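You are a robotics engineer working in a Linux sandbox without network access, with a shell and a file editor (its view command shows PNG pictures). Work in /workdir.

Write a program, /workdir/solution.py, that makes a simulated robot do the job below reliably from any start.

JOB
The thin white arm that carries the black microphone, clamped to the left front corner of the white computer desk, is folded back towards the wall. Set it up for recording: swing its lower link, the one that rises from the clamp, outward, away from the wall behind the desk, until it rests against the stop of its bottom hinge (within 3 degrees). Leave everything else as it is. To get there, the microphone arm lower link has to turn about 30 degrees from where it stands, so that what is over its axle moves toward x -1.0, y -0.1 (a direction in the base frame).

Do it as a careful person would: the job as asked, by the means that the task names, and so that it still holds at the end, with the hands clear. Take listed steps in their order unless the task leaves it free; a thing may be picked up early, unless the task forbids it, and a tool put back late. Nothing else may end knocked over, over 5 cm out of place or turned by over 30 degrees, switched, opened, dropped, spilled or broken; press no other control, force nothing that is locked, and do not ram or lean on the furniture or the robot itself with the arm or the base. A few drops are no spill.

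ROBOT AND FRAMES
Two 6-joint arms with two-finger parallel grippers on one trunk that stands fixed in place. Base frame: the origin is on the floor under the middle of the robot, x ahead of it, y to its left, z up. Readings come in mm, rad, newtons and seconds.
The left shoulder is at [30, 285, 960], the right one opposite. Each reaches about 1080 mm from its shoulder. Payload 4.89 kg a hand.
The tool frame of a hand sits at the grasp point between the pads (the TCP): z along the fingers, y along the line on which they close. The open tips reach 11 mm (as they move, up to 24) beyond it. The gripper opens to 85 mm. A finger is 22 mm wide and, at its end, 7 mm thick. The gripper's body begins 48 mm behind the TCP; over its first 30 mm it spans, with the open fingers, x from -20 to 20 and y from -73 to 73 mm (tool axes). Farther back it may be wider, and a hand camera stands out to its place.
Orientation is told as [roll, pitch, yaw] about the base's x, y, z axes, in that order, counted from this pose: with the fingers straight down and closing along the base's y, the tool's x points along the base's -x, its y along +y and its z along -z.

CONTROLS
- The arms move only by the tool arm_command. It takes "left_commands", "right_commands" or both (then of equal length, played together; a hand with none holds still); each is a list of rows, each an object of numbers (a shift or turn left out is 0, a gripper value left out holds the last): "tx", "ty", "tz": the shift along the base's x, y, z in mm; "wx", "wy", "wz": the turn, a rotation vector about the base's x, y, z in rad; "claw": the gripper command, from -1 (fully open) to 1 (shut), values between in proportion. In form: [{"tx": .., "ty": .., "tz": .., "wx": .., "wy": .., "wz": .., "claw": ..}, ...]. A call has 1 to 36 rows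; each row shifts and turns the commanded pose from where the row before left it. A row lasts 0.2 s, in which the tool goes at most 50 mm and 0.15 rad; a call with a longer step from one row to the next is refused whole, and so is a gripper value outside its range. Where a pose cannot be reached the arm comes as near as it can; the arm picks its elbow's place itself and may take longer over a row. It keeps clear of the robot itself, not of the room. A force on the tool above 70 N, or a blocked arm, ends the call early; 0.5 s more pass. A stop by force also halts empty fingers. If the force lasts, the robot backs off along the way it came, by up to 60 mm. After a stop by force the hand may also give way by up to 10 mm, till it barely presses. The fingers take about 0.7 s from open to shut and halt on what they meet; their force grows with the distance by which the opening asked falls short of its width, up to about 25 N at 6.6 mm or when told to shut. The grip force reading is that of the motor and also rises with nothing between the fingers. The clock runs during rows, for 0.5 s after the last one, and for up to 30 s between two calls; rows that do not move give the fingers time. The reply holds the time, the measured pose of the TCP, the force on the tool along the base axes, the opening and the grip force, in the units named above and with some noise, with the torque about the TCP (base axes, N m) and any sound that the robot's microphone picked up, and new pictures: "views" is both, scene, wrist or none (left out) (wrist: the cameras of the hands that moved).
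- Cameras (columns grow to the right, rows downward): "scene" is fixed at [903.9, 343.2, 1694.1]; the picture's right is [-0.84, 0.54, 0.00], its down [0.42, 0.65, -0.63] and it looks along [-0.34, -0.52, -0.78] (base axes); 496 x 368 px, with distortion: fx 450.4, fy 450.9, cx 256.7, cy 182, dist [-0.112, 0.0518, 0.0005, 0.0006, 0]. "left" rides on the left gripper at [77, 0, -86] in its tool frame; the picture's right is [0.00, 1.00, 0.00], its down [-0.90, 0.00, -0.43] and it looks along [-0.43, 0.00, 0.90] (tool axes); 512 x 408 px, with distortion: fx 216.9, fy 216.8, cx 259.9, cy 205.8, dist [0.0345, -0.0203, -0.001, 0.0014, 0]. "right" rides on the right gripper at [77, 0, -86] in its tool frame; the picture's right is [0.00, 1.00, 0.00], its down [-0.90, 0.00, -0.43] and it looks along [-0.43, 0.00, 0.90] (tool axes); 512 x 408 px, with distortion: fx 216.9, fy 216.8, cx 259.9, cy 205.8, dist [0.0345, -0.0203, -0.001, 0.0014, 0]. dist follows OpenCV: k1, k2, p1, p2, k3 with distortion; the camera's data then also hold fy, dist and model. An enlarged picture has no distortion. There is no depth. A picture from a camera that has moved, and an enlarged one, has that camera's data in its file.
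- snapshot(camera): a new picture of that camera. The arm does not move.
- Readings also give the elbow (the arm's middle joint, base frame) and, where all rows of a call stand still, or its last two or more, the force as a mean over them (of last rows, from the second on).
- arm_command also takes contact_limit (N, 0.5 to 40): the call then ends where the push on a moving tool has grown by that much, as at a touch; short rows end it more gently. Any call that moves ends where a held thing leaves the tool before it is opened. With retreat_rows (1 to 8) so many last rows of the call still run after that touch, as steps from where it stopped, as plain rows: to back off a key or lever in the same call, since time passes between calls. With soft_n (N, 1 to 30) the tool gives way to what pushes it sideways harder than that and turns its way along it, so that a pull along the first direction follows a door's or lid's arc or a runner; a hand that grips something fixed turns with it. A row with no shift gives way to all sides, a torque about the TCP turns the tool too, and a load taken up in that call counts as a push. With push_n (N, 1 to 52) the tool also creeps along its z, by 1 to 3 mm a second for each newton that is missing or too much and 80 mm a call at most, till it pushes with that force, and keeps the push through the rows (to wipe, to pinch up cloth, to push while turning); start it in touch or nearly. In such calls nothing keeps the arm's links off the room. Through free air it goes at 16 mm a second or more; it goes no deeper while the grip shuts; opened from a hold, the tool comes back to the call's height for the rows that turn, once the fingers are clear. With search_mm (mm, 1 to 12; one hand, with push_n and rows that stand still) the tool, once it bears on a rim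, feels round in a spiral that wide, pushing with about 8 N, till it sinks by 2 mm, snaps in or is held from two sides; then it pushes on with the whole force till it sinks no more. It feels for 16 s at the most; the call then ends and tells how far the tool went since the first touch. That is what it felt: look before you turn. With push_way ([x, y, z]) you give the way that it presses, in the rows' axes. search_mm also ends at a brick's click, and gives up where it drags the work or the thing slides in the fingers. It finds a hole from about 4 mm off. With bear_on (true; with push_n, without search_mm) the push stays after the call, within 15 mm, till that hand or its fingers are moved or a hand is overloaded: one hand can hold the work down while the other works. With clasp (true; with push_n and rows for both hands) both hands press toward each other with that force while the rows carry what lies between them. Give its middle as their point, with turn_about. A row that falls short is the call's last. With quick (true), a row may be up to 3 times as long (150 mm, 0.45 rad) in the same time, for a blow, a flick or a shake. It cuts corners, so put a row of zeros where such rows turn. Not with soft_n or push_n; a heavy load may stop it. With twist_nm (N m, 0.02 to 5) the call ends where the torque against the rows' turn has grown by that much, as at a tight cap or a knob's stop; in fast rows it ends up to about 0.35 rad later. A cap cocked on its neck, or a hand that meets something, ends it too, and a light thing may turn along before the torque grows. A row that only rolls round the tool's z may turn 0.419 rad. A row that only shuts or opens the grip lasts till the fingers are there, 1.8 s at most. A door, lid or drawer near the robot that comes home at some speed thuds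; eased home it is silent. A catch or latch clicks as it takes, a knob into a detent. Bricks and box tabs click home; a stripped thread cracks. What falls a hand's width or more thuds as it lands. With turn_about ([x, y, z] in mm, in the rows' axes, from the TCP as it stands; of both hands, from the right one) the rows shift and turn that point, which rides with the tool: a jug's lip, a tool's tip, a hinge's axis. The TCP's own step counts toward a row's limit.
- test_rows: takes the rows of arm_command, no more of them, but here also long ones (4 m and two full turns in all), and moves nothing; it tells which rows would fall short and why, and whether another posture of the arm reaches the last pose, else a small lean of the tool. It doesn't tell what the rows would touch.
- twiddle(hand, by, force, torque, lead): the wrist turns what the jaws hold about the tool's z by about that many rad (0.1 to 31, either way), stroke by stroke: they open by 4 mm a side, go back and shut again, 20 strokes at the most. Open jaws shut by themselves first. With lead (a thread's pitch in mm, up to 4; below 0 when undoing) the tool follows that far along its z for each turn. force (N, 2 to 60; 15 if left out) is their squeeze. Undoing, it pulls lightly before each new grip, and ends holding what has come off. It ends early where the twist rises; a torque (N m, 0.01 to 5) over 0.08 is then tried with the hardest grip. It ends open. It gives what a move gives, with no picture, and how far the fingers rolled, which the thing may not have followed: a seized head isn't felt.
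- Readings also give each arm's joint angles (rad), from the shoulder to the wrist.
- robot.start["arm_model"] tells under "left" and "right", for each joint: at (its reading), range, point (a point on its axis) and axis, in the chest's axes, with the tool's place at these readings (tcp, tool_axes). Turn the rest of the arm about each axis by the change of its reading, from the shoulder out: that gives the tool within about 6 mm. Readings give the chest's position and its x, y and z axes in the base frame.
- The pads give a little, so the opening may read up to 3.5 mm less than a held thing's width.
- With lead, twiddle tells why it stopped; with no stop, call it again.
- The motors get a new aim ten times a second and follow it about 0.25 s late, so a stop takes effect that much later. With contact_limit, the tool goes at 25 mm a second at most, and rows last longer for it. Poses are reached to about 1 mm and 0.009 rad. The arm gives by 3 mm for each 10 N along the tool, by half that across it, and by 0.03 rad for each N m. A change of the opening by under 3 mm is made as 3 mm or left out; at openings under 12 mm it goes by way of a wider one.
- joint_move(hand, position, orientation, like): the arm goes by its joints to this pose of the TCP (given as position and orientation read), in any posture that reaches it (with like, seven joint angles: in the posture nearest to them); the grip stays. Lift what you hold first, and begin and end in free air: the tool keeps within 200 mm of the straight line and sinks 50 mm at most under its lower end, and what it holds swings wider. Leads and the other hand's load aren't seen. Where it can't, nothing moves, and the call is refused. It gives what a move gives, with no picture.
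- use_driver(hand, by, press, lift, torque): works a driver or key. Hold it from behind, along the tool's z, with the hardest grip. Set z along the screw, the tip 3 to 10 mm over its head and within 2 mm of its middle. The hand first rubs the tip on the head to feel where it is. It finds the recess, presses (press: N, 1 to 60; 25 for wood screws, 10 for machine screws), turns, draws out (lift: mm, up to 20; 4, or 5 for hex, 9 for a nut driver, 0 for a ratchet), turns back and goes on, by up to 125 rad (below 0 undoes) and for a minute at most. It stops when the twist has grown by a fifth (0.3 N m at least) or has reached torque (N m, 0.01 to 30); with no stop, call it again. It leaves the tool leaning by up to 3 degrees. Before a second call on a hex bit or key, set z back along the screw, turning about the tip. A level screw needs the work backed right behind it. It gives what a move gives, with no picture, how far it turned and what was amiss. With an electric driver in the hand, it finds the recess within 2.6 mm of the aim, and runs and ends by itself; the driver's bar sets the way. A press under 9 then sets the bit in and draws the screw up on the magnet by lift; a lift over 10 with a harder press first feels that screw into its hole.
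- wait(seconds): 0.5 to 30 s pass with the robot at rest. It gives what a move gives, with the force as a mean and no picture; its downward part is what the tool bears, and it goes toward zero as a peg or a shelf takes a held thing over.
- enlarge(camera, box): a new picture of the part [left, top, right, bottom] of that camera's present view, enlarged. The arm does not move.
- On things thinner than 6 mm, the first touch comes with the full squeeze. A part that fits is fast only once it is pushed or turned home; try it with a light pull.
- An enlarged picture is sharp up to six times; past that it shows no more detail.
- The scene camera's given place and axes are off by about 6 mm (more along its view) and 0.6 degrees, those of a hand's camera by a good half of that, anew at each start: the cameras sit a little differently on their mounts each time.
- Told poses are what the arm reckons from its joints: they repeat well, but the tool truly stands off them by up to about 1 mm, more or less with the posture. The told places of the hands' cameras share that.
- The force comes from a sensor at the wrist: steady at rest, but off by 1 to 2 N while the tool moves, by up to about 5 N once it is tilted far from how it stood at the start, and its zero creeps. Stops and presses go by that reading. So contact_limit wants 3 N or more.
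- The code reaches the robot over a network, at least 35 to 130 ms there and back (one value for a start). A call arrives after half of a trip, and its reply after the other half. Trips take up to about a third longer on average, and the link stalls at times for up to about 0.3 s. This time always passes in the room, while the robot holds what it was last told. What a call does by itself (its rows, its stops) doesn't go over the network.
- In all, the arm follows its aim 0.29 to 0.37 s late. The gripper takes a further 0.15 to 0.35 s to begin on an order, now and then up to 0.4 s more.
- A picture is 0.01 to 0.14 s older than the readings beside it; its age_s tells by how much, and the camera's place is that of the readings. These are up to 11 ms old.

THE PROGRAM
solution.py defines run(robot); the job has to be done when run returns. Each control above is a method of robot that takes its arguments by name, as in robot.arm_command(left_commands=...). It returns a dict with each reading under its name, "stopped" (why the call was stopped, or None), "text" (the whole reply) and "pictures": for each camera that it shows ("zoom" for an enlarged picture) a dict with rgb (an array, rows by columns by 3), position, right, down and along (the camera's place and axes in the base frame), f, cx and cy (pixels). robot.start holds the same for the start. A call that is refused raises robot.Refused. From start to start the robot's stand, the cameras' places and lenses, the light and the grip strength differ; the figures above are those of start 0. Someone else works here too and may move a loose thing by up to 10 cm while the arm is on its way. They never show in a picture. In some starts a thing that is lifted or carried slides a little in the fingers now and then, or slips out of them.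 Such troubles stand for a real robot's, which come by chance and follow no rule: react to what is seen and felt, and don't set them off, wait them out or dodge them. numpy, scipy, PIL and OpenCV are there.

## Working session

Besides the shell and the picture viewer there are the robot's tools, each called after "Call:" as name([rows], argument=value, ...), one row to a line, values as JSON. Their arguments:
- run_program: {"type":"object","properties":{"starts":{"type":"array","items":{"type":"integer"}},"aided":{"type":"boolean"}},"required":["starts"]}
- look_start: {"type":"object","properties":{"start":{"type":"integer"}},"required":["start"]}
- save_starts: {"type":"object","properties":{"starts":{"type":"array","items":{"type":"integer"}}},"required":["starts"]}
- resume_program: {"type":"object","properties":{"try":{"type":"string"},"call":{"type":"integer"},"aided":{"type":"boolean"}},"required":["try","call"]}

Start 0 reads:
time_s: 0.0
left_position: [531.2, 179.2, 1121.9]
left_orientation: [0.0, 0.0, 0.0]
left_ft_force: [0.0, 0.0, 0.0]
left_wrist_torque: [0.0, 0.0, 0.0]
left_width: 85.3
left_gripper_force: 0.1
left_joint angles: [0.216, 0.047, 0.0, 1.576, 1.623, 1.571, 0.216]
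left_elbow: [77.9, 409.0, 1385.0]
right_position: [558.2, -239.6, 1166.2]
right_orientation: [0.001, 0.0, 0.0]
right_ft_force: [0.0, 0.0, 0.0]
right_wrist_torque: [0.0, 0.0, 0.0]
right_width: 85.3
right_gripper_force: 0.0
right_joint angles: [0.093, 0.051, 0.0, 1.459, 1.51, 1.571, 0.093]
right_elbow: [80.9, -411.2, 1384.1]
chest position: [-0.0, 0.0, 960.0]
chest axes: [[1.0, -0.0002, 0.0], [0.0002, 1.0, 0.0], [0.0, 0.0, 1.0]]
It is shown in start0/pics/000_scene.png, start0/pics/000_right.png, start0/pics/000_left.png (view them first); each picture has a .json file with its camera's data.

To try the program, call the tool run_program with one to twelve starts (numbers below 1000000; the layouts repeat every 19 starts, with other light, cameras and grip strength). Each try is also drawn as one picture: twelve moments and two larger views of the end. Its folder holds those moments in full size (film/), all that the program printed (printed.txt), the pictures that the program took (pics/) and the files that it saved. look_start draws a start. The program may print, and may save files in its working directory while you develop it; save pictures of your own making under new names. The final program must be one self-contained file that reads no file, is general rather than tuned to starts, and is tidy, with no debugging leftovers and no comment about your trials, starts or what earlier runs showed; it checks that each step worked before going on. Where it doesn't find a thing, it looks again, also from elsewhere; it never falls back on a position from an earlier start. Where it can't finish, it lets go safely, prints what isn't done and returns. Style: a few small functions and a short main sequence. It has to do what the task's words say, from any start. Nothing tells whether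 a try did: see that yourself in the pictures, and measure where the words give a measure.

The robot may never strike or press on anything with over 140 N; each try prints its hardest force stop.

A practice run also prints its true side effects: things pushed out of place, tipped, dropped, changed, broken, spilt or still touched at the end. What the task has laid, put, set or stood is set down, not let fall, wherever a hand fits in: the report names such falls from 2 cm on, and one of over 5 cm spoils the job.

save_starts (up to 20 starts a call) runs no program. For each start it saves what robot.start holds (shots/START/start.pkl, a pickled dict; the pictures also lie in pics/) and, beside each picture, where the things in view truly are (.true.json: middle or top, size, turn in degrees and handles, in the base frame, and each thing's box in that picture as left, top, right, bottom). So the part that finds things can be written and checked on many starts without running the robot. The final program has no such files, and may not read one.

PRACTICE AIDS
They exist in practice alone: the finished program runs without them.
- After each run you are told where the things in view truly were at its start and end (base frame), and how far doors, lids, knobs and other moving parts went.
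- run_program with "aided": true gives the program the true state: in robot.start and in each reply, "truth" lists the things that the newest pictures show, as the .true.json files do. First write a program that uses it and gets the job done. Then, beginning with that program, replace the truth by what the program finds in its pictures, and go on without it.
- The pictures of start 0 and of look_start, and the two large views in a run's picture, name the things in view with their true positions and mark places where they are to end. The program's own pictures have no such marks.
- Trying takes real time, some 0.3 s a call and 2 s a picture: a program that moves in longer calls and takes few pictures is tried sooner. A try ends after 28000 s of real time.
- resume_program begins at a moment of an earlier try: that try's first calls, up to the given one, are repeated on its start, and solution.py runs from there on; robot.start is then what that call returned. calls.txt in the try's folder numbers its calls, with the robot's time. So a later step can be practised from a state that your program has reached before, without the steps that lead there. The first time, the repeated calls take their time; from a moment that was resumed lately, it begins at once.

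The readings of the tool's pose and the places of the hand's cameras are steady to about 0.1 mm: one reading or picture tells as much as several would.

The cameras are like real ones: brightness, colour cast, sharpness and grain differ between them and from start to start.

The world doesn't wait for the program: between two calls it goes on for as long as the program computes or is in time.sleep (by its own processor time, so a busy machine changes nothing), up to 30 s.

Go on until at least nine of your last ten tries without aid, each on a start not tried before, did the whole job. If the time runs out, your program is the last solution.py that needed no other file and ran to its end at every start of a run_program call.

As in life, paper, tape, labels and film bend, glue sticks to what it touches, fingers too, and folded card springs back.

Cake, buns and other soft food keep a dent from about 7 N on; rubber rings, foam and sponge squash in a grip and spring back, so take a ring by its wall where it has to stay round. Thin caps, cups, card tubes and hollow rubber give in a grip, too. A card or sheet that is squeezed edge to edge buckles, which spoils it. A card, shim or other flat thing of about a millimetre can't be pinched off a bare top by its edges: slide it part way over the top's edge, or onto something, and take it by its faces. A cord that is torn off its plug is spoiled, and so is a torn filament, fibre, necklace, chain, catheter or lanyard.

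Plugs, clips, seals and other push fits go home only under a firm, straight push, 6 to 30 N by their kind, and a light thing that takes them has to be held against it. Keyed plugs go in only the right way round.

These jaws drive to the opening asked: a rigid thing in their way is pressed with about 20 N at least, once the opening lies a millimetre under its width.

```bash
cd /workdir && ls -laR . | head -50 && cat start0/pics/*.json
```

```text
.:
total 16
drwxr-xr-x  4 agent agent 4096 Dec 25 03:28 .
drwxr-xr-x 22 root  root  4096 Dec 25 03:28 ..
drwxr-xr-x  2 agent agent 4096 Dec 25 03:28 pics
drwxr-xr-x  3 agent agent 4096 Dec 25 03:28 start0

./pics:
total 8
drwxr-xr-x 2 agent agent 4096 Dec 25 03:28 .
drwxr-xr-x 4 agent agent 4096 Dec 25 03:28 ..

./start0:
total 12
drwxr-xr-x 3 agent agent 4096 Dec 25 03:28 .
drwxr-xr-x 4 agent agent 4096 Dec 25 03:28 ..
drwxr-xr-x 2 agent agent 4096 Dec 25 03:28 pics

./start0/pics:
total 912
drwxr-xr-x 2 agent agent   4096 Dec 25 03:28 .
drwxr-xr-x 3 agent agent   4096 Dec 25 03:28 ..
-rw-r--r-- 1 agent agent    272 Jan  1  1970 000_left.json
-rw-r--r-- 1 agent agent 294065 Jan  1  1970 000_left.png
-rw-r--r-- 1 agent agent    273 Jan  1  1970 000_right.json
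-rw-r--r-- 1 agent agent 311155 Jan  1  1970 000_right.png
-rw-r--r-- 1 agent agent    271 Jan  1  1970 000_scene.json
-rw-r--r-- 1 agent agent 304144 Jan  1  1970 000_scene.png
{"position": [455.0, 179.2, 1207.7], "right": [0.0011, 1.0, -0.001], "down": [0.9031, -0.0006, 0.4294], "along": [0.4294, -0.0014, -0.9031], "f": 216.9, "cx": 259.9, "cy": 205.8, "fy": 216.8, "dist": [0.0345, -0.0203, -0.001, 0.0014, 0], "model": "radial", "age_s": 0.016}{"position": [480.9, -239.4, 1251.6], "right": [0.0011, 1.0, -0.0005], "down": [0.9032, -0.0008, 0.4291], "along": [0.4291, -0.0009, -0.9032], "f": 216.9, "cx": 259.9, "cy": 205.8, "fy": 216.8, "dist": [0.0345, -0.0203, -0.001, 0.0014, 0], "model": "radial", "age_s": 0.03}{"position": [903.9, 343.2, 1694.1], "right": [-0.8387, 0.5446, 0.0], "down": [0.4248, 0.6542, -0.6258], "along": [-0.3408, -0.5248, -0.78], "f": 450.4, "cx": 256.7, "cy": 182.0, "fy": 450.9, "dist": [-0.112, 0.0518, 0.0005, 0.0006, 0], "model": "radial", "age_s": 0.091}
```

View /workdir/start0/pics/000_scene.png

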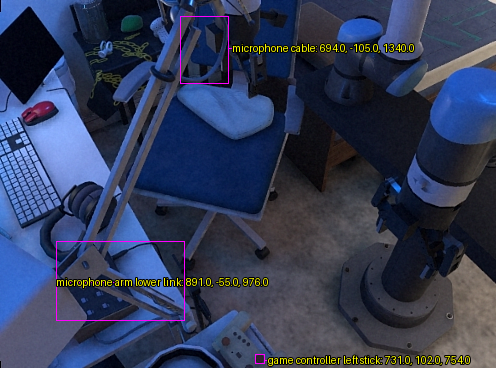

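View /workdir/start0/pics/000_left.png

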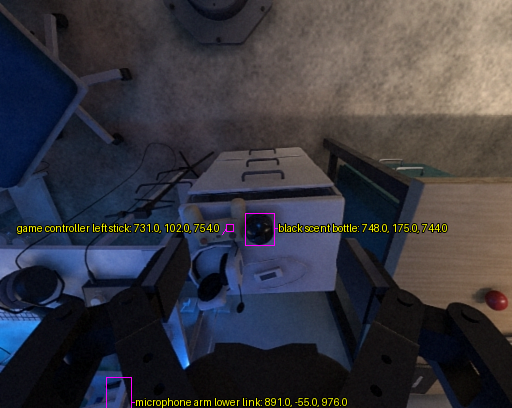

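View /workdir/start0/pics/000_right.png

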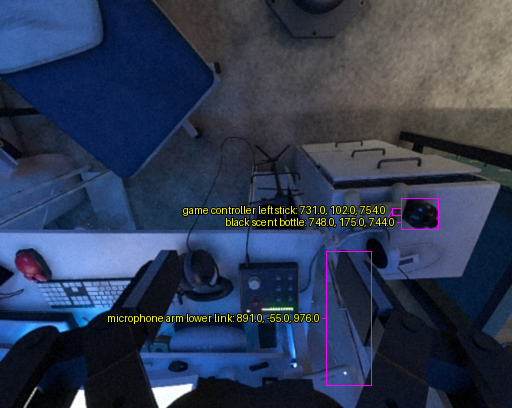

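Call:
save_starts(starts=[0,1,2,3,4,5,6,7,8,9,10,11,12,13,14,15,16,17,18])

```text
shots/0: start.pkl, pics/000_scene.true.json, pics/000_right.true.json, pics/000_left.true.json
shots/1: start.pkl, pics/000_scene.true.json, pics/000_right.true.json, pics/000_left.true.json
shots/2: start.pkl, pics/000_scene.true.json, pics/000_right.true.json, pics/000_left.true.json
shots/3: start.pkl, pics/000_scene.true.json, pics/000_right.true.json, pics/000_left.true.json
shots/4: start.pkl, pics/000_scene.true.json, pics/000_right.true.json, pics/000_left.true.json
shots/5: start.pkl, pics/000_scene.true.json, pics/000_right.true.json, pics/000_left.true.json
shots/6: start.pkl, pics/000_scene.true.json, pics/000_right.true.json, pics/000_left.true.json
shots/7: start.pkl, pics/000_scene.true.json, pics/000_right.true.json, pics/000_left.true.json
shots/8: start.pkl, pics/000_scene.true.json, pics/000_right.true.json, pics/000_left.true.json
shots/9: start.pkl, pics/000_scene.true.json, pics/000_right.true.json, pics/000_left.true.json
shots/10: start.pkl, pics/000_scene.true.json, pics/000_right.true.json, pics/000_left.true.json
shots/11: start.pkl, pics/000_scene.true.json, pics/000_right.true.json, pics/000_left.true.json
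shots/12: start.pkl, pics/000_scene.true.json, pics/000_right.true.json, pics/000_left.true.json
shots/13: start.pkl, pics/000_scene.true.json, pics/000_right.true.json, pics/000_left.true.json
shots/14: start.pkl, pics/000_scene.true.json, pics/000_right.true.json, pics/000_left.true.json
shots/15: start.pkl, pics/000_scene.true.json, pics/000_right.true.json, pics/000_left.true.json
shots/16: start.pkl, pics/000_scene.true.json, pics/000_right.true.json, pics/000_left.true.json
shots/17: start.pkl, pics/000_scene.true.json, pics/000_right.true.json, pics/000_left.true.json
shots/18: start.pkl, pics/000_scene.true.json, pics/000_right.true.json, pics/000_left.true.json
```

Call:
look_start(start=1)

```text
time_s: 0.0
left_position: [507.8, 237.3, 1145.0]
left_orientation: [0.0, -0.002, -0.001]
left_ft_force: [0.0, 0.0, 0.0]
left_wrist_torque: [0.0, 0.0, 0.0]
left_width: 85.2
left_gripper_force: 0.0
left_joint angles: [0.106, -0.065, 0.0, 1.628, 1.566, 1.571, 0.105]
left_elbow: [32.0, 416.0, 1384.0]
right_position: [532.4, -175.8, 1131.7]
right_orientation: [0.0, 0.0, 0.001]
right_ft_force: [0.0, 0.0, 0.0]
right_wrist_torque: [0.0, 0.0, 0.0]
right_width: 85.2
right_gripper_force: 0.0
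right_joint angles: [0.222, 0.054, 0.0, 1.543, 1.597, 1.571, 0.22]
right_elbow: [80.9, -407.8, 1384.0]
chest position: [0.0, -0.1, 960.1]
chest axes: [[1.0, 0.0, 0.0], [0.0, 1.0, 0.0], [0.0, 0.0, 1.0]]
pictures: runs/002_start1/pics/000_scene.png, runs/002_start1/pics/000_right.png, runs/002_start1/pics/000_left.png
```

```bash
cd /workdir && ls -R shots/0 && for f in shots/0/pics/*.true.json; do echo $f; cat $f; echo; done; python3 -c "
import pickle
d=pickle.load(open('shots/0/start.pkl','rb'))
for k,v in d.items():
    if k=='pictures':
        for c,p in v.items(): print(c,{a:(b.shape if a=='rgb' else b) for a,b in p.items()})
    else: print(k,':',v)
"; nproc; free -g; python3 -c "import cv2,scipy,numpy;print(cv2.__version__,scipy.__version__,numpy.__version__)"; pip list 2>/dev/null
```

```text
shots/0:
pics
start.pkl

shots/0/pics:
000_left.json
000_left.png
000_left.true.json
000_right.json
000_right.png
000_right.true.json
000_scene.json
000_scene.png
000_scene.true.json
shots/0/pics/000_left.true.json
{"time_s": 0.0, "things": [{"name": "microphone arm lower link", "centre": [891.0, -55.0, 976.0], "handles": [[876.0, -56.0, 959.0]], "moves": "turns", "axis": [-0.08, 1.0, 0.0], "pivot": [815.0, -59.0, 785.0], "now": 20.0, "shut_open": [-10.0, 25.0], "box": [106, 377, 131, 426]}, {"name": "microphone cable", "centre": [694.0, -105.0, 1340.0], "corners": [[759.0, -87.0, 1360.0], [760.0, -81.0, 1365.0], [645.0, -124.0, 1356.0], [645.0, -125.0, 1363.0]], "top_z": 1383.0}, {"name": "game controller left stick", "centre": [731.0, 102.0, 754.0], "handles": [[731.0, 102.0, 755.0]], "moves": "turns", "axis": [0.16, -0.99, 0.0], "pivot": [731.0, 102.0, 737.0], "now": 0.0, "shut_open": [0.0, 22.0], "box": [226, 224, 233, 231]}, {"name": "black scent bottle", "centre": [748.0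, 175.0, 744.0], "size": [68.0, 68.0, 87.0], "yaw": -90.0, "tilt": 0, "foot_top_z": [700.0, 787.0], "box": [245, 213, 274, 245]}]}
shots/0/pics/000_right.true.json
{"time_s": 0.0, "things": [{"name": "microphone arm lower link", "centre": [891.0, -55.0, 976.0], "handles": [[876.0, -56.0, 959.0]], "moves": "turns", "axis": [-0.08, 1.0, 0.0], "pivot": [815.0, -59.0, 785.0], "now": 20.0, "shut_open": [-10.0, 25.0], "box": [326, 251, 371, 385]}, {"name": "microphone cable", "centre": [694.0, -105.0, 1340.0], "corners": [[759.0, -87.0, 1360.0], [760.0, -81.0, 1365.0], [645.0, -124.0, 1356.0], [645.0, -125.0, 1363.0]], "top_z": 1383.0}, {"name": "game controller left stick", "centre": [731.0, 102.0, 754.0], "handles": [[731.0, 102.0, 755.0]], "moves": "turns", "axis": [0.16, -0.99, 0.0], "pivot": [731.0, 102.0, 737.0], "now": 0.0, "shut_open": [0.0, 22.0], "box": [392, 208, 401, 215]}, {"name": "black scent bottle", "centre": [748.0, 175.0, 744.0], "size": [68.0, 68.0, 87.0], "yaw": -90.0, "tilt": 0, "foot_top_z": [700.0, 787.0], "box": [401, 198, 438, 229]}]}
shots/0/pics/000_scene.true.json
{"time_s": 0.0, "things": [{"name": "microphone arm lower link", "centre": [891.0, -55.0, 976.0], "handles": [[876.0, -56.0, 959.0]], "moves": "turns", "axis": [-0.08, 1.0, 0.0], "pivot": [815.0, -59.0, 785.0], "now": 20.0, "shut_open": [-10.0, 25.0], "box": [56, 241, 184, 320]}, {"name": "microphone cable", "centre": [694.0, -105.0, 1340.0], "corners": [[759.0, -87.0, 1360.0], [760.0, -81.0, 1365.0], [645.0, -124.0, 1356.0], [645.0, -125.0, 1363.0]], "top_z": 1383.0, "box": [180, 16, 228, 83]}, {"name": "game controller left stick", "centre": [731.0, 102.0, 754.0], "handles": [[731.0, 102.0, 755.0]], "moves": "turns", "axis": [0.16, -0.99, 0.0], "pivot": [731.0, 102.0, 737.0], "now": 0.0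, "shut_open": [0.0, 22.0], "box": [255, 354, 264, 363]}, {"name": "black scent bottle", "centre": [748.0, 175.0, 744.0], "size": [68.0, 68.0, 87.0], "yaw": -90.0, "tilt": 0, "foot_top_z": [700.0, 787.0]}]}
stopped : None
text : time_s: 0.0
left_position: [531.2, 179.2, 1121.9]
left_orientation: [0.0, 0.0, 0.0]
left_ft_force: [0.0, 0.0, 0.0]
left_wrist_torque: [0.0, 0.0, 0.0]
left_width: 85.3
left_gripper_force: 0.1
left_joint angles: [0.216, 0.047, 0.0, 1.576, 1.623, 1.571, 0.216]
left_elbow: [77.9, 409.0, 1385.0]
right_position: [558.2, -239.6, 1166.2]
right_orientation: [0.001, 0.0, 0.0]
right_ft_force: [0.0, 0.0, 0.0]
right_wrist_torque: [0.0, 0.0, 0.0]
right_width: 85.3
right_gripper_force: 0.0
right_joint angles: [0.093, 0.051, 0.0, 1.459, 1.51, 1.571, 0.093]
right_elbow: [80.9, -411.2, 1384.1]
chest position: [-0.0, 0.0, 960.0]
chest axes: [[1.0, -0.0002, 0.0], [0.0002, 1.0, 0.0], [0.0, 0.0, 1.0]]
time_s : 0.0
left_position : [531.2, 179.2, 1121.9]
left_orientation : [0.0, 0.0, 0.0]
left_ft_force : [0.0, 0.0, 0.0]
left_wrist_torque : [0.0, 0.0, 0.0]
left_width : 85.3
left_gripper_force : 0.1
left_joint angles : [0.216, 0.047, 0.0, 1.576, 1.623, 1.571, 0.216]
left_elbow : [77.9, 409.0, 1385.0]
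right_position : [558.2, -239.6, 1166.2]
right_orientation : [0.001, 0.0, 0.0]
right_ft_force : [0.0, 0.0, 0.0]
right_wrist_torque : [0.0, 0.0, 0.0]
right_width : 85.3
right_gripper_force : 0.0
right_joint angles : [0.093, 0.051, 0.0, 1.459, 1.51, 1.571, 0.093]
right_elbow : [80.9, -411.2, 1384.1]
chest position : [-0.0, 0.0, 960.0]
chest axes : [[1.0, -0.0002, 0.0], [0.0002, 1.0, 0.0], [0.0, 0.0, 1.0]]
scene {'position': array([ 903.9,  343.2, 1694.1]), 'right': array([-0.8387,  0.5446,  0.    ]), 'down': array([ 0.4248,  0.6542, -0.6258]), 'along': array([-0.3408, -0.5248, -0.78  ]), 'f': 450.4, 'cx': 256.7, 'cy': 182.0, 'fy': 450.9, 'dist': array([-0.112 ,  0.0518,  0.0005,  0.0006,  0.    ]), 'model': 'radial', 'age_s': 0.091, 'rgb': (368, 496, 3)}
right {'position': array([ 480.9, -239.4, 1251.6]), 'right': array([ 1.1e-03,  1.0e+00, -5.0e-04]), 'down': array([ 9.032e-01, -8.000e-04,  4.291e-01]), 'along': array([ 4.291e-01, -9.000e-04, -9.032e-01]), 'f': 216.9, 'cx': 259.9, 'cy': 205.8, 'fy': 216.8, 'dist': array([ 0.0345, -0.0203, -0.001 ,  0.0014,  0.    ]), 'model': 'radial', 'age_s': 0.03, 'rgb': (408, 512, 3)}
left {'position': array([ 455. ,  179.2, 1207.7]), 'right': array([ 0.0011,  1.    , -0.001 ]), 'down': array([ 9.031e-01, -6.000e-04,  4.294e-01]), 'along': array([ 0.4294, -0.0014, -0.9031]), 'f': 216.9, 'cx': 259.9, 'cy': 205.8, 'fy': 216.8, 'dist': array([ 0.0345, -0.0203, -0.001 ,  0.0014,  0.    ]), 'model': 'radial', 'age_s': 0.016, 'rgb': (408, 512, 3)}
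arm_model : {'left': {'at': [0.21572, 0.0473, 0.0, 1.57586, 1.62368, 1.57045, 0.21572], 'range': [[-2.96706, 2.96706], [-1.65806, 1.95477], [0.0, 0.0], [0.03491, 2.86234], [-1.15192, 4.76475], [-2.96706, 2.96706], [-3.05433, 3.05433]], 'point': [[60.0, 420.0, 0.0], [30.5, 285.2, 0.0], [30.5, 285.2, 0.0], [78.1, 408.9, 424.5], [460.5, 325.0, 404.0], [433.3, 201.0, 404.0], [531.0, 179.5, 304.1]], 'axis': [[0.0, 0.0, -1.0], [0.2141, 0.9768, 0.0], [0.0, 0.0, 0.0], [0.2141, 0.9768, 0.0], [-0.2141, -0.9768, 0.0], [0.9768, -0.2141, 0.0006], [-0.0005, 0.0005, 1.0]], 'slides': [False, False, False, False, False, False, False], 'tcp': [531.1, 179.4, 162.0], 'tool_axes': [[-1.0, 0.0, -0.0005], [0.0, 1.0, -0.0005], [0.0005, -0.0005, -1.0]]}, 'right': {'at': [0.0918, 0.05061, 0.0, 1.45962, 1.51023, 1.57097, 0.0918], 'range': [[-2.96706, 2.96706], [-1.65806, 1.95477], [0.0, 0.0], [0.03491, 2.86234], [-1.15192, 4.76475], [-2.96706, 2.96706], [-3.05433, 3.05433]], 'point': [[60.0, -420.0, 0.0], [47.4, -282.6, 0.0], [47.4, -282.6, 0.0], [80.8, -411.1, 424.5], [470.4, -375.2, 448.2], [458.8, -248.7, 448.2], [558.3, -239.6, 348.2]], 'axis': [[0.0, 0.0, 1.0], [-0.0916, 0.9958, 0.0], [0.0, 0.0, 0.0], [-0.0916, 0.9958, 0.0], [0.0916, -0.9958, 0.0], [-0.9958, -0.0916, -0.0001], [0.0001, -0.0001, -1.0]], 'slides': [False, False, False, False, False, False, False], 'tcp': [558.4, -239.6, 206.2], 'tool_axes': [[-1.0, 0.0, -0.0001], [0.0, 1.0, -0.0001], [0.0001, -0.0001, -1.0]]}}
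2
               total        used        free      shared  buff/cache   available
Mem:               3           0           3           0           0           3
Swap:              0           0           0
4.12.0 1.16.1 2.3.5
```

```bash
cd /workdir && python3 -c "
import pickle, numpy as np
from PIL import Image
for cam in ['scene','left','right']:
    ims=[]
    for s in range(19):
        d=pickle.load(open(f'shots/{s}/start.pkl','rb'))
        ims.append(d['pictures'][cam]['rgb'])
    H=max(i.shape[0] for i in ims);W=max(i.shape[1] for i in ims)
    print(cam,[i.shape for i in ims])
    for part,(a,b) in enumerate([(0,9),(9,19)]):
        sub=ims[a:b]
        M=np.zeros((H*((len(sub)+2)//3),W*3,3),np.uint8)
        for k,i in enumerate(sub):
            M[(k//3)*H:(k//3)*H+i.shape[0],(k%3)*W:(k%3)*W+i.shape[1]]=i
        Image.fromarray(M).save(f'pics/m_{cam}_{part}.png')
"
```

```text
scene [(368, 496, 3), (368, 496, 3), (368, 496, 3), (368, 496, 3), (368, 496, 3), (368, 496, 3), (368, 496, 3), (368, 496, 3), (368, 496, 3), (368, 496, 3), (368, 496, 3), (368, 496, 3), (368, 496, 3), (368, 496, 3), (368, 496, 3), (368, 496, 3), (368, 496, 3), (368, 496, 3), (368, 496, 3)]
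left [(408, 512, 3), (408, 512, 3), (408, 512, 3), (408, 512, 3), (408, 512, 3), (408, 512, 3), (408, 512, 3), (408, 512, 3), (408, 512, 3), (408, 512, 3), (408, 512, 3), (408, 512, 3), (408, 512, 3), (408, 512, 3), (408, 512, 3), (408, 512, 3), (408, 512, 3), (408, 512, 3), (408, 512, 3)]
right [(408, 512, 3), (408, 512, 3), (408, 512, 3), (408, 512, 3), (408, 512, 3), (408, 512, 3), (408, 512, 3), (408, 512, 3), (408, 512, 3), (408, 512, 3), (408, 512, 3), (408, 512, 3), (408, 512, 3), (408, 512, 3), (408, 512, 3), (408, 512, 3), (408, 512, 3), (408, 512, 3), (408, 512, 3)]
```

View /workdir/pics/m_scene_0.png

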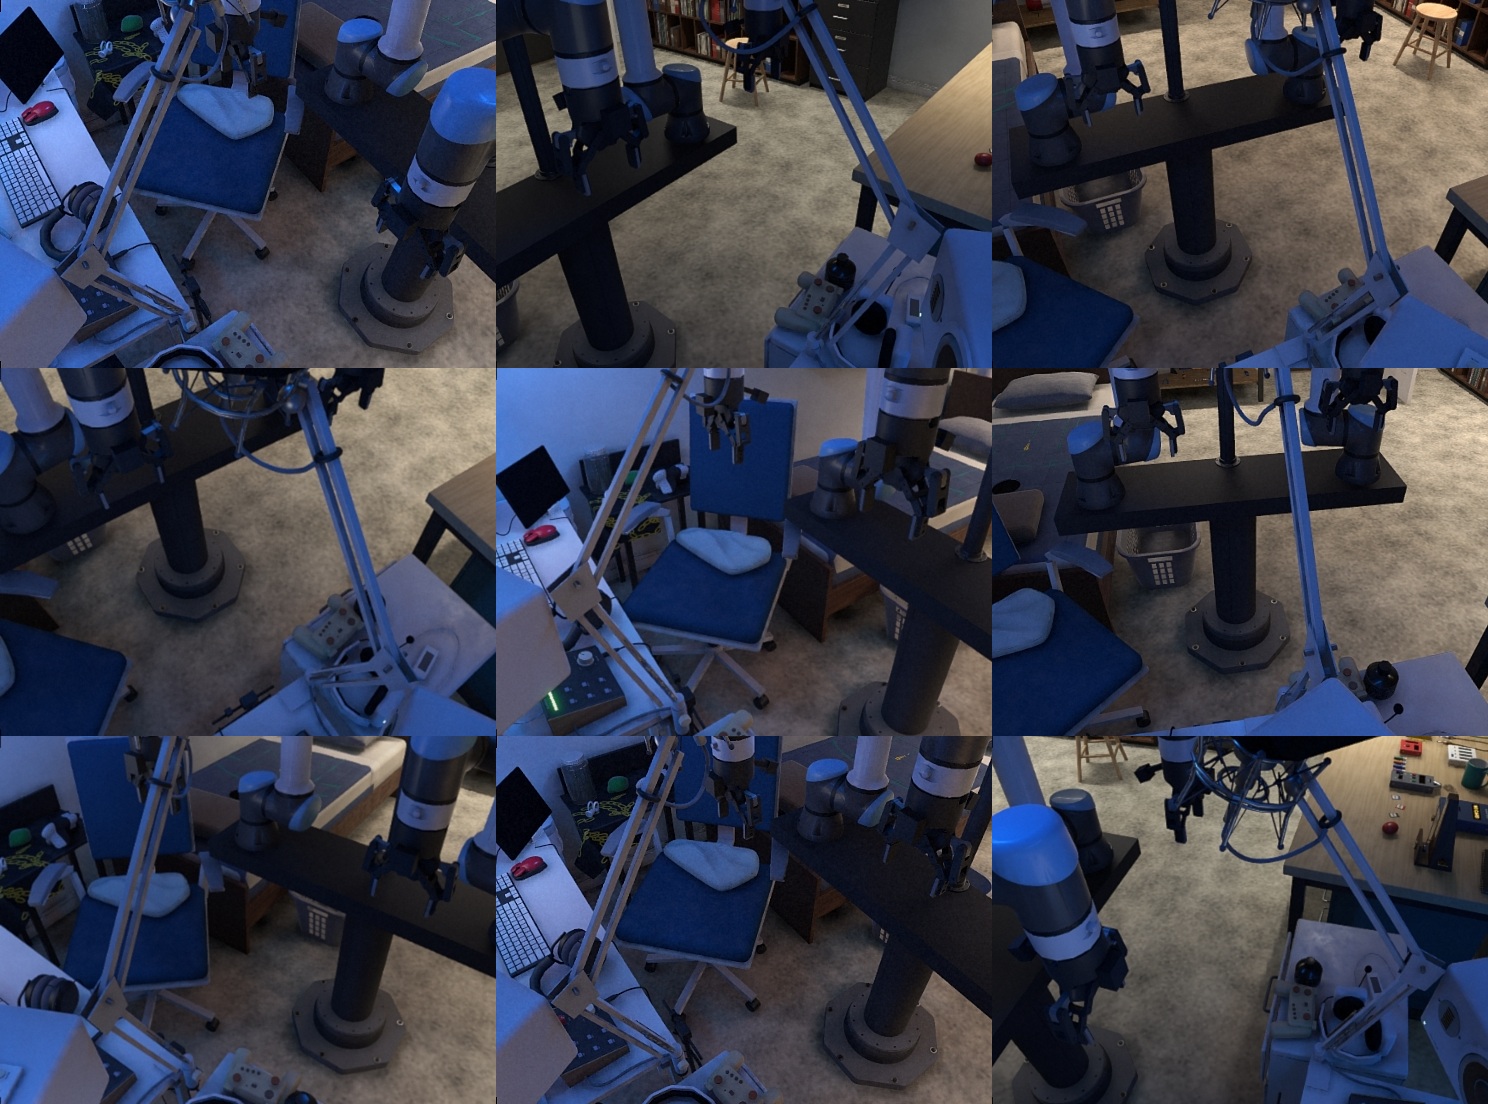

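View /workdir/pics/m_scene_1.png

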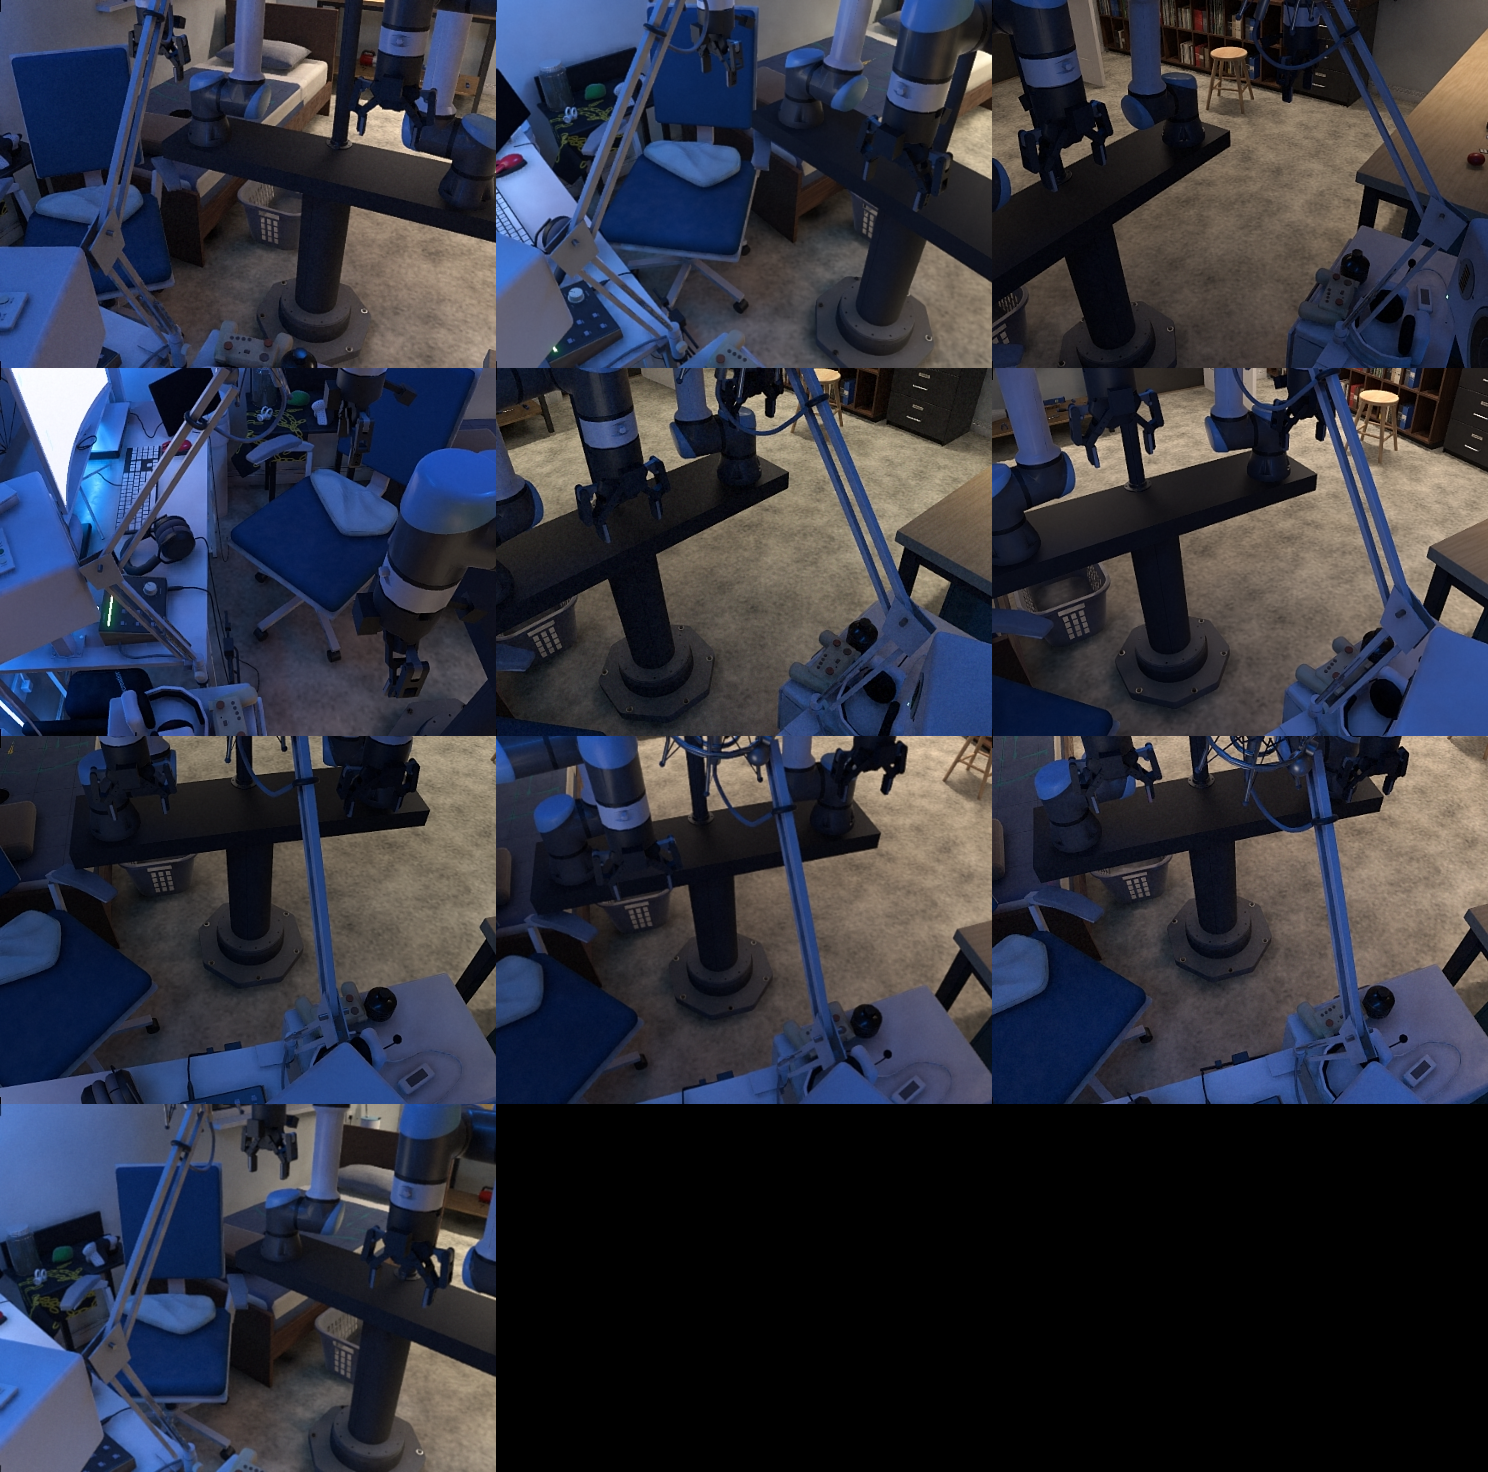

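```bash
cd /workdir && python3 -c "
import pickle, numpy as np, json,glob
for s in range(19):
    d=pickle.load(open(f'shots/{s}/start.pkl','rb'))
    th={}
    for f in glob.glob(f'shots/{s}/pics/*.true.json'):
        for t in json.load(open(f))['things']: th[t['name']]=t
    t=th.get('microphone arm lower link')
    print(s,{k:v for k,v in t.items() if k not in('name','moves','box')} if t else None)
    print('    L',d['left_position'],'R',d['right_position'],'cam',d['pictures']['scene']['position'], 'cable',th.get('microphone cable',{}).get('centre'), [k for k in th if 'micro' not in k])
"
```

```text
0 {'centre': [891.0, -55.0, 976.0], 'handles': [[876.0, -56.0, 959.0]], 'axis': [-0.08, 1.0, 0.0], 'pivot': [815.0, -59.0, 785.0], 'now': 20.0, 'shut_open': [-10.0, 25.0]}
    L [531.2, 179.2, 1121.9] R [558.2, -239.6, 1166.2] cam [ 903.9  343.2 1694.1] cable [694.0, -105.0, 1340.0] ['game controller left stick', 'black scent bottle']
1 {'centre': [891.0, -5.0, 976.0], 'handles': [[876.0, -6.0, 959.0]], 'axis': [-0.08, 1.0, 0.0], 'pivot': [815.0, -9.0, 785.0], 'now': 20.0, 'shut_open': [-10.0, 25.0]}
    L [507.8, 237.3, 1145.0] R [532.4, -175.8, 1131.7] cam [1045.9 -486.2 1487. ] cable [694.0, -55.0, 1340.0] []
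2 {'centre': [941.0, -5.0, 976.0], 'handles': [[926.0, -6.0, 959.0]], 'axis': [-0.08, 1.0, 0.0], 'pivot': [865.0, -9.0, 785.0], 'now': 20.0, 'shut_open': [-10.0, 25.0]}
    L [508.9, 235.5, 1174.2] R [493.4, -265.9, 1150.1] cam [1232.2 -320.  1613. ] cable [744.0, -55.0, 1340.0] []
3 {'centre': [891.0, -55.0, 976.0], 'handles': [[876.0, -56.0, 959.0]], 'axis': [-0.08, 1.0, 0.0], 'pivot': [815.0, -59.0, 785.0], 'now': 20.0, 'shut_open': [-10.0, 25.0]}
    L [520.8, 207.3, 1142.0] R [514.5, -223.3, 1186.1] cam [1007.  -319.2 1707.6] cable [694.0, -105.0, 1340.0] []
4 {'centre': [891.0, -5.0, 976.0], 'handles': [[876.0, -6.0, 959.0]], 'axis': [-0.08, 1.0, 0.0], 'pivot': [815.0, -9.0, 785.0], 'now': 20.0, 'shut_open': [-10.0, 25.0]}
    L [533.5, 172.9, 1187.7] R [566.6, -226.3, 1161.5] cam [ 998.9  518.4 1485.2] cable [694.0, -55.0, 1340.0] []
5 {'centre': [941.0, -5.0, 976.0], 'handles': [[926.0, -6.0, 959.0]], 'axis': [-0.08, 1.0, 0.0], 'pivot': [865.0, -9.0, 785.0], 'now': 20.0, 'shut_open': [-10.0, 25.0]}
    L [527.3, 189.7, 1194.4] R [519.5, -210.2, 1169.7] cam [1303.1 -135.8 1562.7] cable [744.0, -55.0, 1340.0] []
6 {'centre': [891.0, -55.0, 976.0], 'handles': [[876.0, -56.0, 959.0]], 'axis': [-0.08, 1.0, 0.0], 'pivot': [815.0, -59.0, 785.0], 'now': 20.0, 'shut_open': [-10.0, 25.0]}
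    L [522.6, 203.1, 1147.3] R [555.1, -314.3, 1180.1] cam [1120.8  341.  1613.3] cable [694.0, -105.0, 1340.0] []
7 {'centre': [891.0, -5.0, 976.0], 'handles': [[876.0, -6.0, 959.0]], 'axis': [-0.08, 1.0, 0.0], 'pivot': [815.0, -9.0, 785.0], 'now': 20.0, 'shut_open': [-10.0, 25.0]}
    L [443.4, 167.4, 1217.9] R [524.9, -196.7, 1134.0] cam [ 932.1  438.4 1648. ] cable [694.0, -55.0, 1340.0] []
8 {'centre': [941.0, -5.0, 976.0], 'handles': [[926.0, -6.0, 959.0]], 'axis': [-0.08, 1.0, 0.0], 'pivot': [865.0, -9.0, 785.0], 'now': 20.0, 'shut_open': [-10.0, 25.0]}
    L [526.8, 188.2, 1168.8] R [564.3, -232.3, 1165.3] cam [ 845.9 -485.9 1680.8] cable [744.0, -55.0, 1340.0] []
9 {'centre': [891.0, -55.0, 976.0], 'handles': [[876.0, -56.0, 959.0]], 'axis': [-0.08, 1.0, 0.0], 'pivot': [815.0, -59.0, 785.0], 'now': 20.0, 'shut_open': [-10.0, 25.0]}
    L [511.2, 230.1, 1146.8] R [488.2, -274.8, 1173.9] cam [1263.4  322.1 1497. ] cable [694.0, -105.0, 1340.0] []
10 {'centre': [891.0, -5.0, 976.0], 'handles': [[876.0, -6.0, 959.0]], 'axis': [-0.08, 1.0, 0.0], 'pivot': [815.0, -9.0, 785.0], 'now': 20.0, 'shut_open': [-10.0, 25.0]}
    L [518.9, 211.9, 1136.2] R [489.5, -273.3, 1135.8] cam [1023.8  471.6 1571.2] cable [694.0, -55.0, 1340.0] ['game controller left stick']
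11 {'centre': [941.0, -5.0, 976.0], 'handles': [[926.0, -6.0, 959.0]], 'axis': [-0.08, 1.0, 0.0], 'pivot': [865.0, -9.0, 785.0], 'now': 20.0, 'shut_open': [-10.0, 25.0]}
    L [592.7, 249.5, 1147.6] R [492.2, -268.4, 1166.7] cam [1050.6 -594.1 1524.9] cable [744.0, -55.0, 1340.0] ['game controller left stick']
12 {'centre': [891.0, -55.0, 976.0], 'handles': [[876.0, -56.0, 959.0]], 'axis': [-0.08, 1.0, 0.0], 'pivot': [815.0, -59.0, 785.0], 'now': 20.0, 'shut_open': [-10.0, 25.0]}
    L [538.5, 155.4, 1155.2] R [508.8, -235.2, 1204.4] cam [ 723.4  427.5 1673.3] cable [694.0, -105.0, 1340.0] ['game controller left stick']
13 {'centre': [891.0, -5.0, 976.0], 'handles': [[876.0, -6.0, 959.0]], 'axis': [-0.08, 1.0, 0.0], 'pivot': [815.0, -9.0, 785.0], 'now': 20.0, 'shut_open': [-10.0, 25.0]}
    L [449.6, 150.5, 1200.2] R [530.7, -179.5, 1146.1] cam [1096.4 -396.  1569.3] cable [694.0, -55.0, 1340.0] []
14 {'centre': [941.0, -5.0, 976.0], 'handles': [[926.0, -6.0, 959.0]], 'axis': [-0.08, 1.0, 0.0], 'pivot': [865.0, -9.0, 785.0], 'now': 20.0, 'shut_open': [-10.0, 25.0]}
    L [530.7, 179.8, 1142.0] R [526.2, -193.1, 1202.3] cam [1222.9 -376.5 1519.4] cable [744.0, -55.0, 1340.0] []
15 {'centre': [891.0, -55.0, 976.0], 'handles': [[876.0, -56.0, 959.0]], 'axis': [-0.08, 1.0, 0.0], 'pivot': [815.0, -59.0, 785.0], 'now': 20.0, 'shut_open': [-10.0, 25.0]}
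    L [542.1, 143.2, 1142.4] R [479.5, -289.7, 1150.0] cam [1177.1 -204.7 1653.4] cable [694.0, -105.0, 1340.0] ['game controller left stick']
16 {'centre': [891.0, -5.0, 976.0], 'handles': [[876.0, -6.0, 959.0]], 'axis': [-0.08, 1.0, 0.0], 'pivot': [815.0, -9.0, 785.0], 'now': 20.0, 'shut_open': [-10.0, 25.0]}
    L [503.2, 246.9, 1200.5] R [576.8, -205.2, 1128.2] cam [1179.2 -173.6 1657.1] cable [694.0, -55.0, 1340.0] []
17 {'centre': [941.0, -5.0, 976.0], 'handles': [[926.0, -6.0, 959.0]], 'axis': [-0.08, 1.0, 0.0], 'pivot': [865.0, -9.0, 785.0], 'now': 20.0, 'shut_open': [-10.0, 25.0]}
    L [502.5, 247.8, 1126.7] R [503.7, -244.0, 1220.2] cam [1174.2 -224.5 1716.9] cable [744.0, -55.0, 1340.0] []
18 {'centre': [941.0, -5.0, 976.0], 'handles': [[926.0, -6.0, 959.0]], 'axis': [-0.08, 1.0, 0.0], 'pivot': [865.0, -9.0, 785.0], 'now': 20.0, 'shut_open': [-10.0, 25.0]}
    L [595.1, 247.5, 1140.1] R [445.3, -163.5, 1229.2] cam [1208.3  478.9 1503.3] cable [744.0, -55.0, 1340.0] ['game controller left stick']
```

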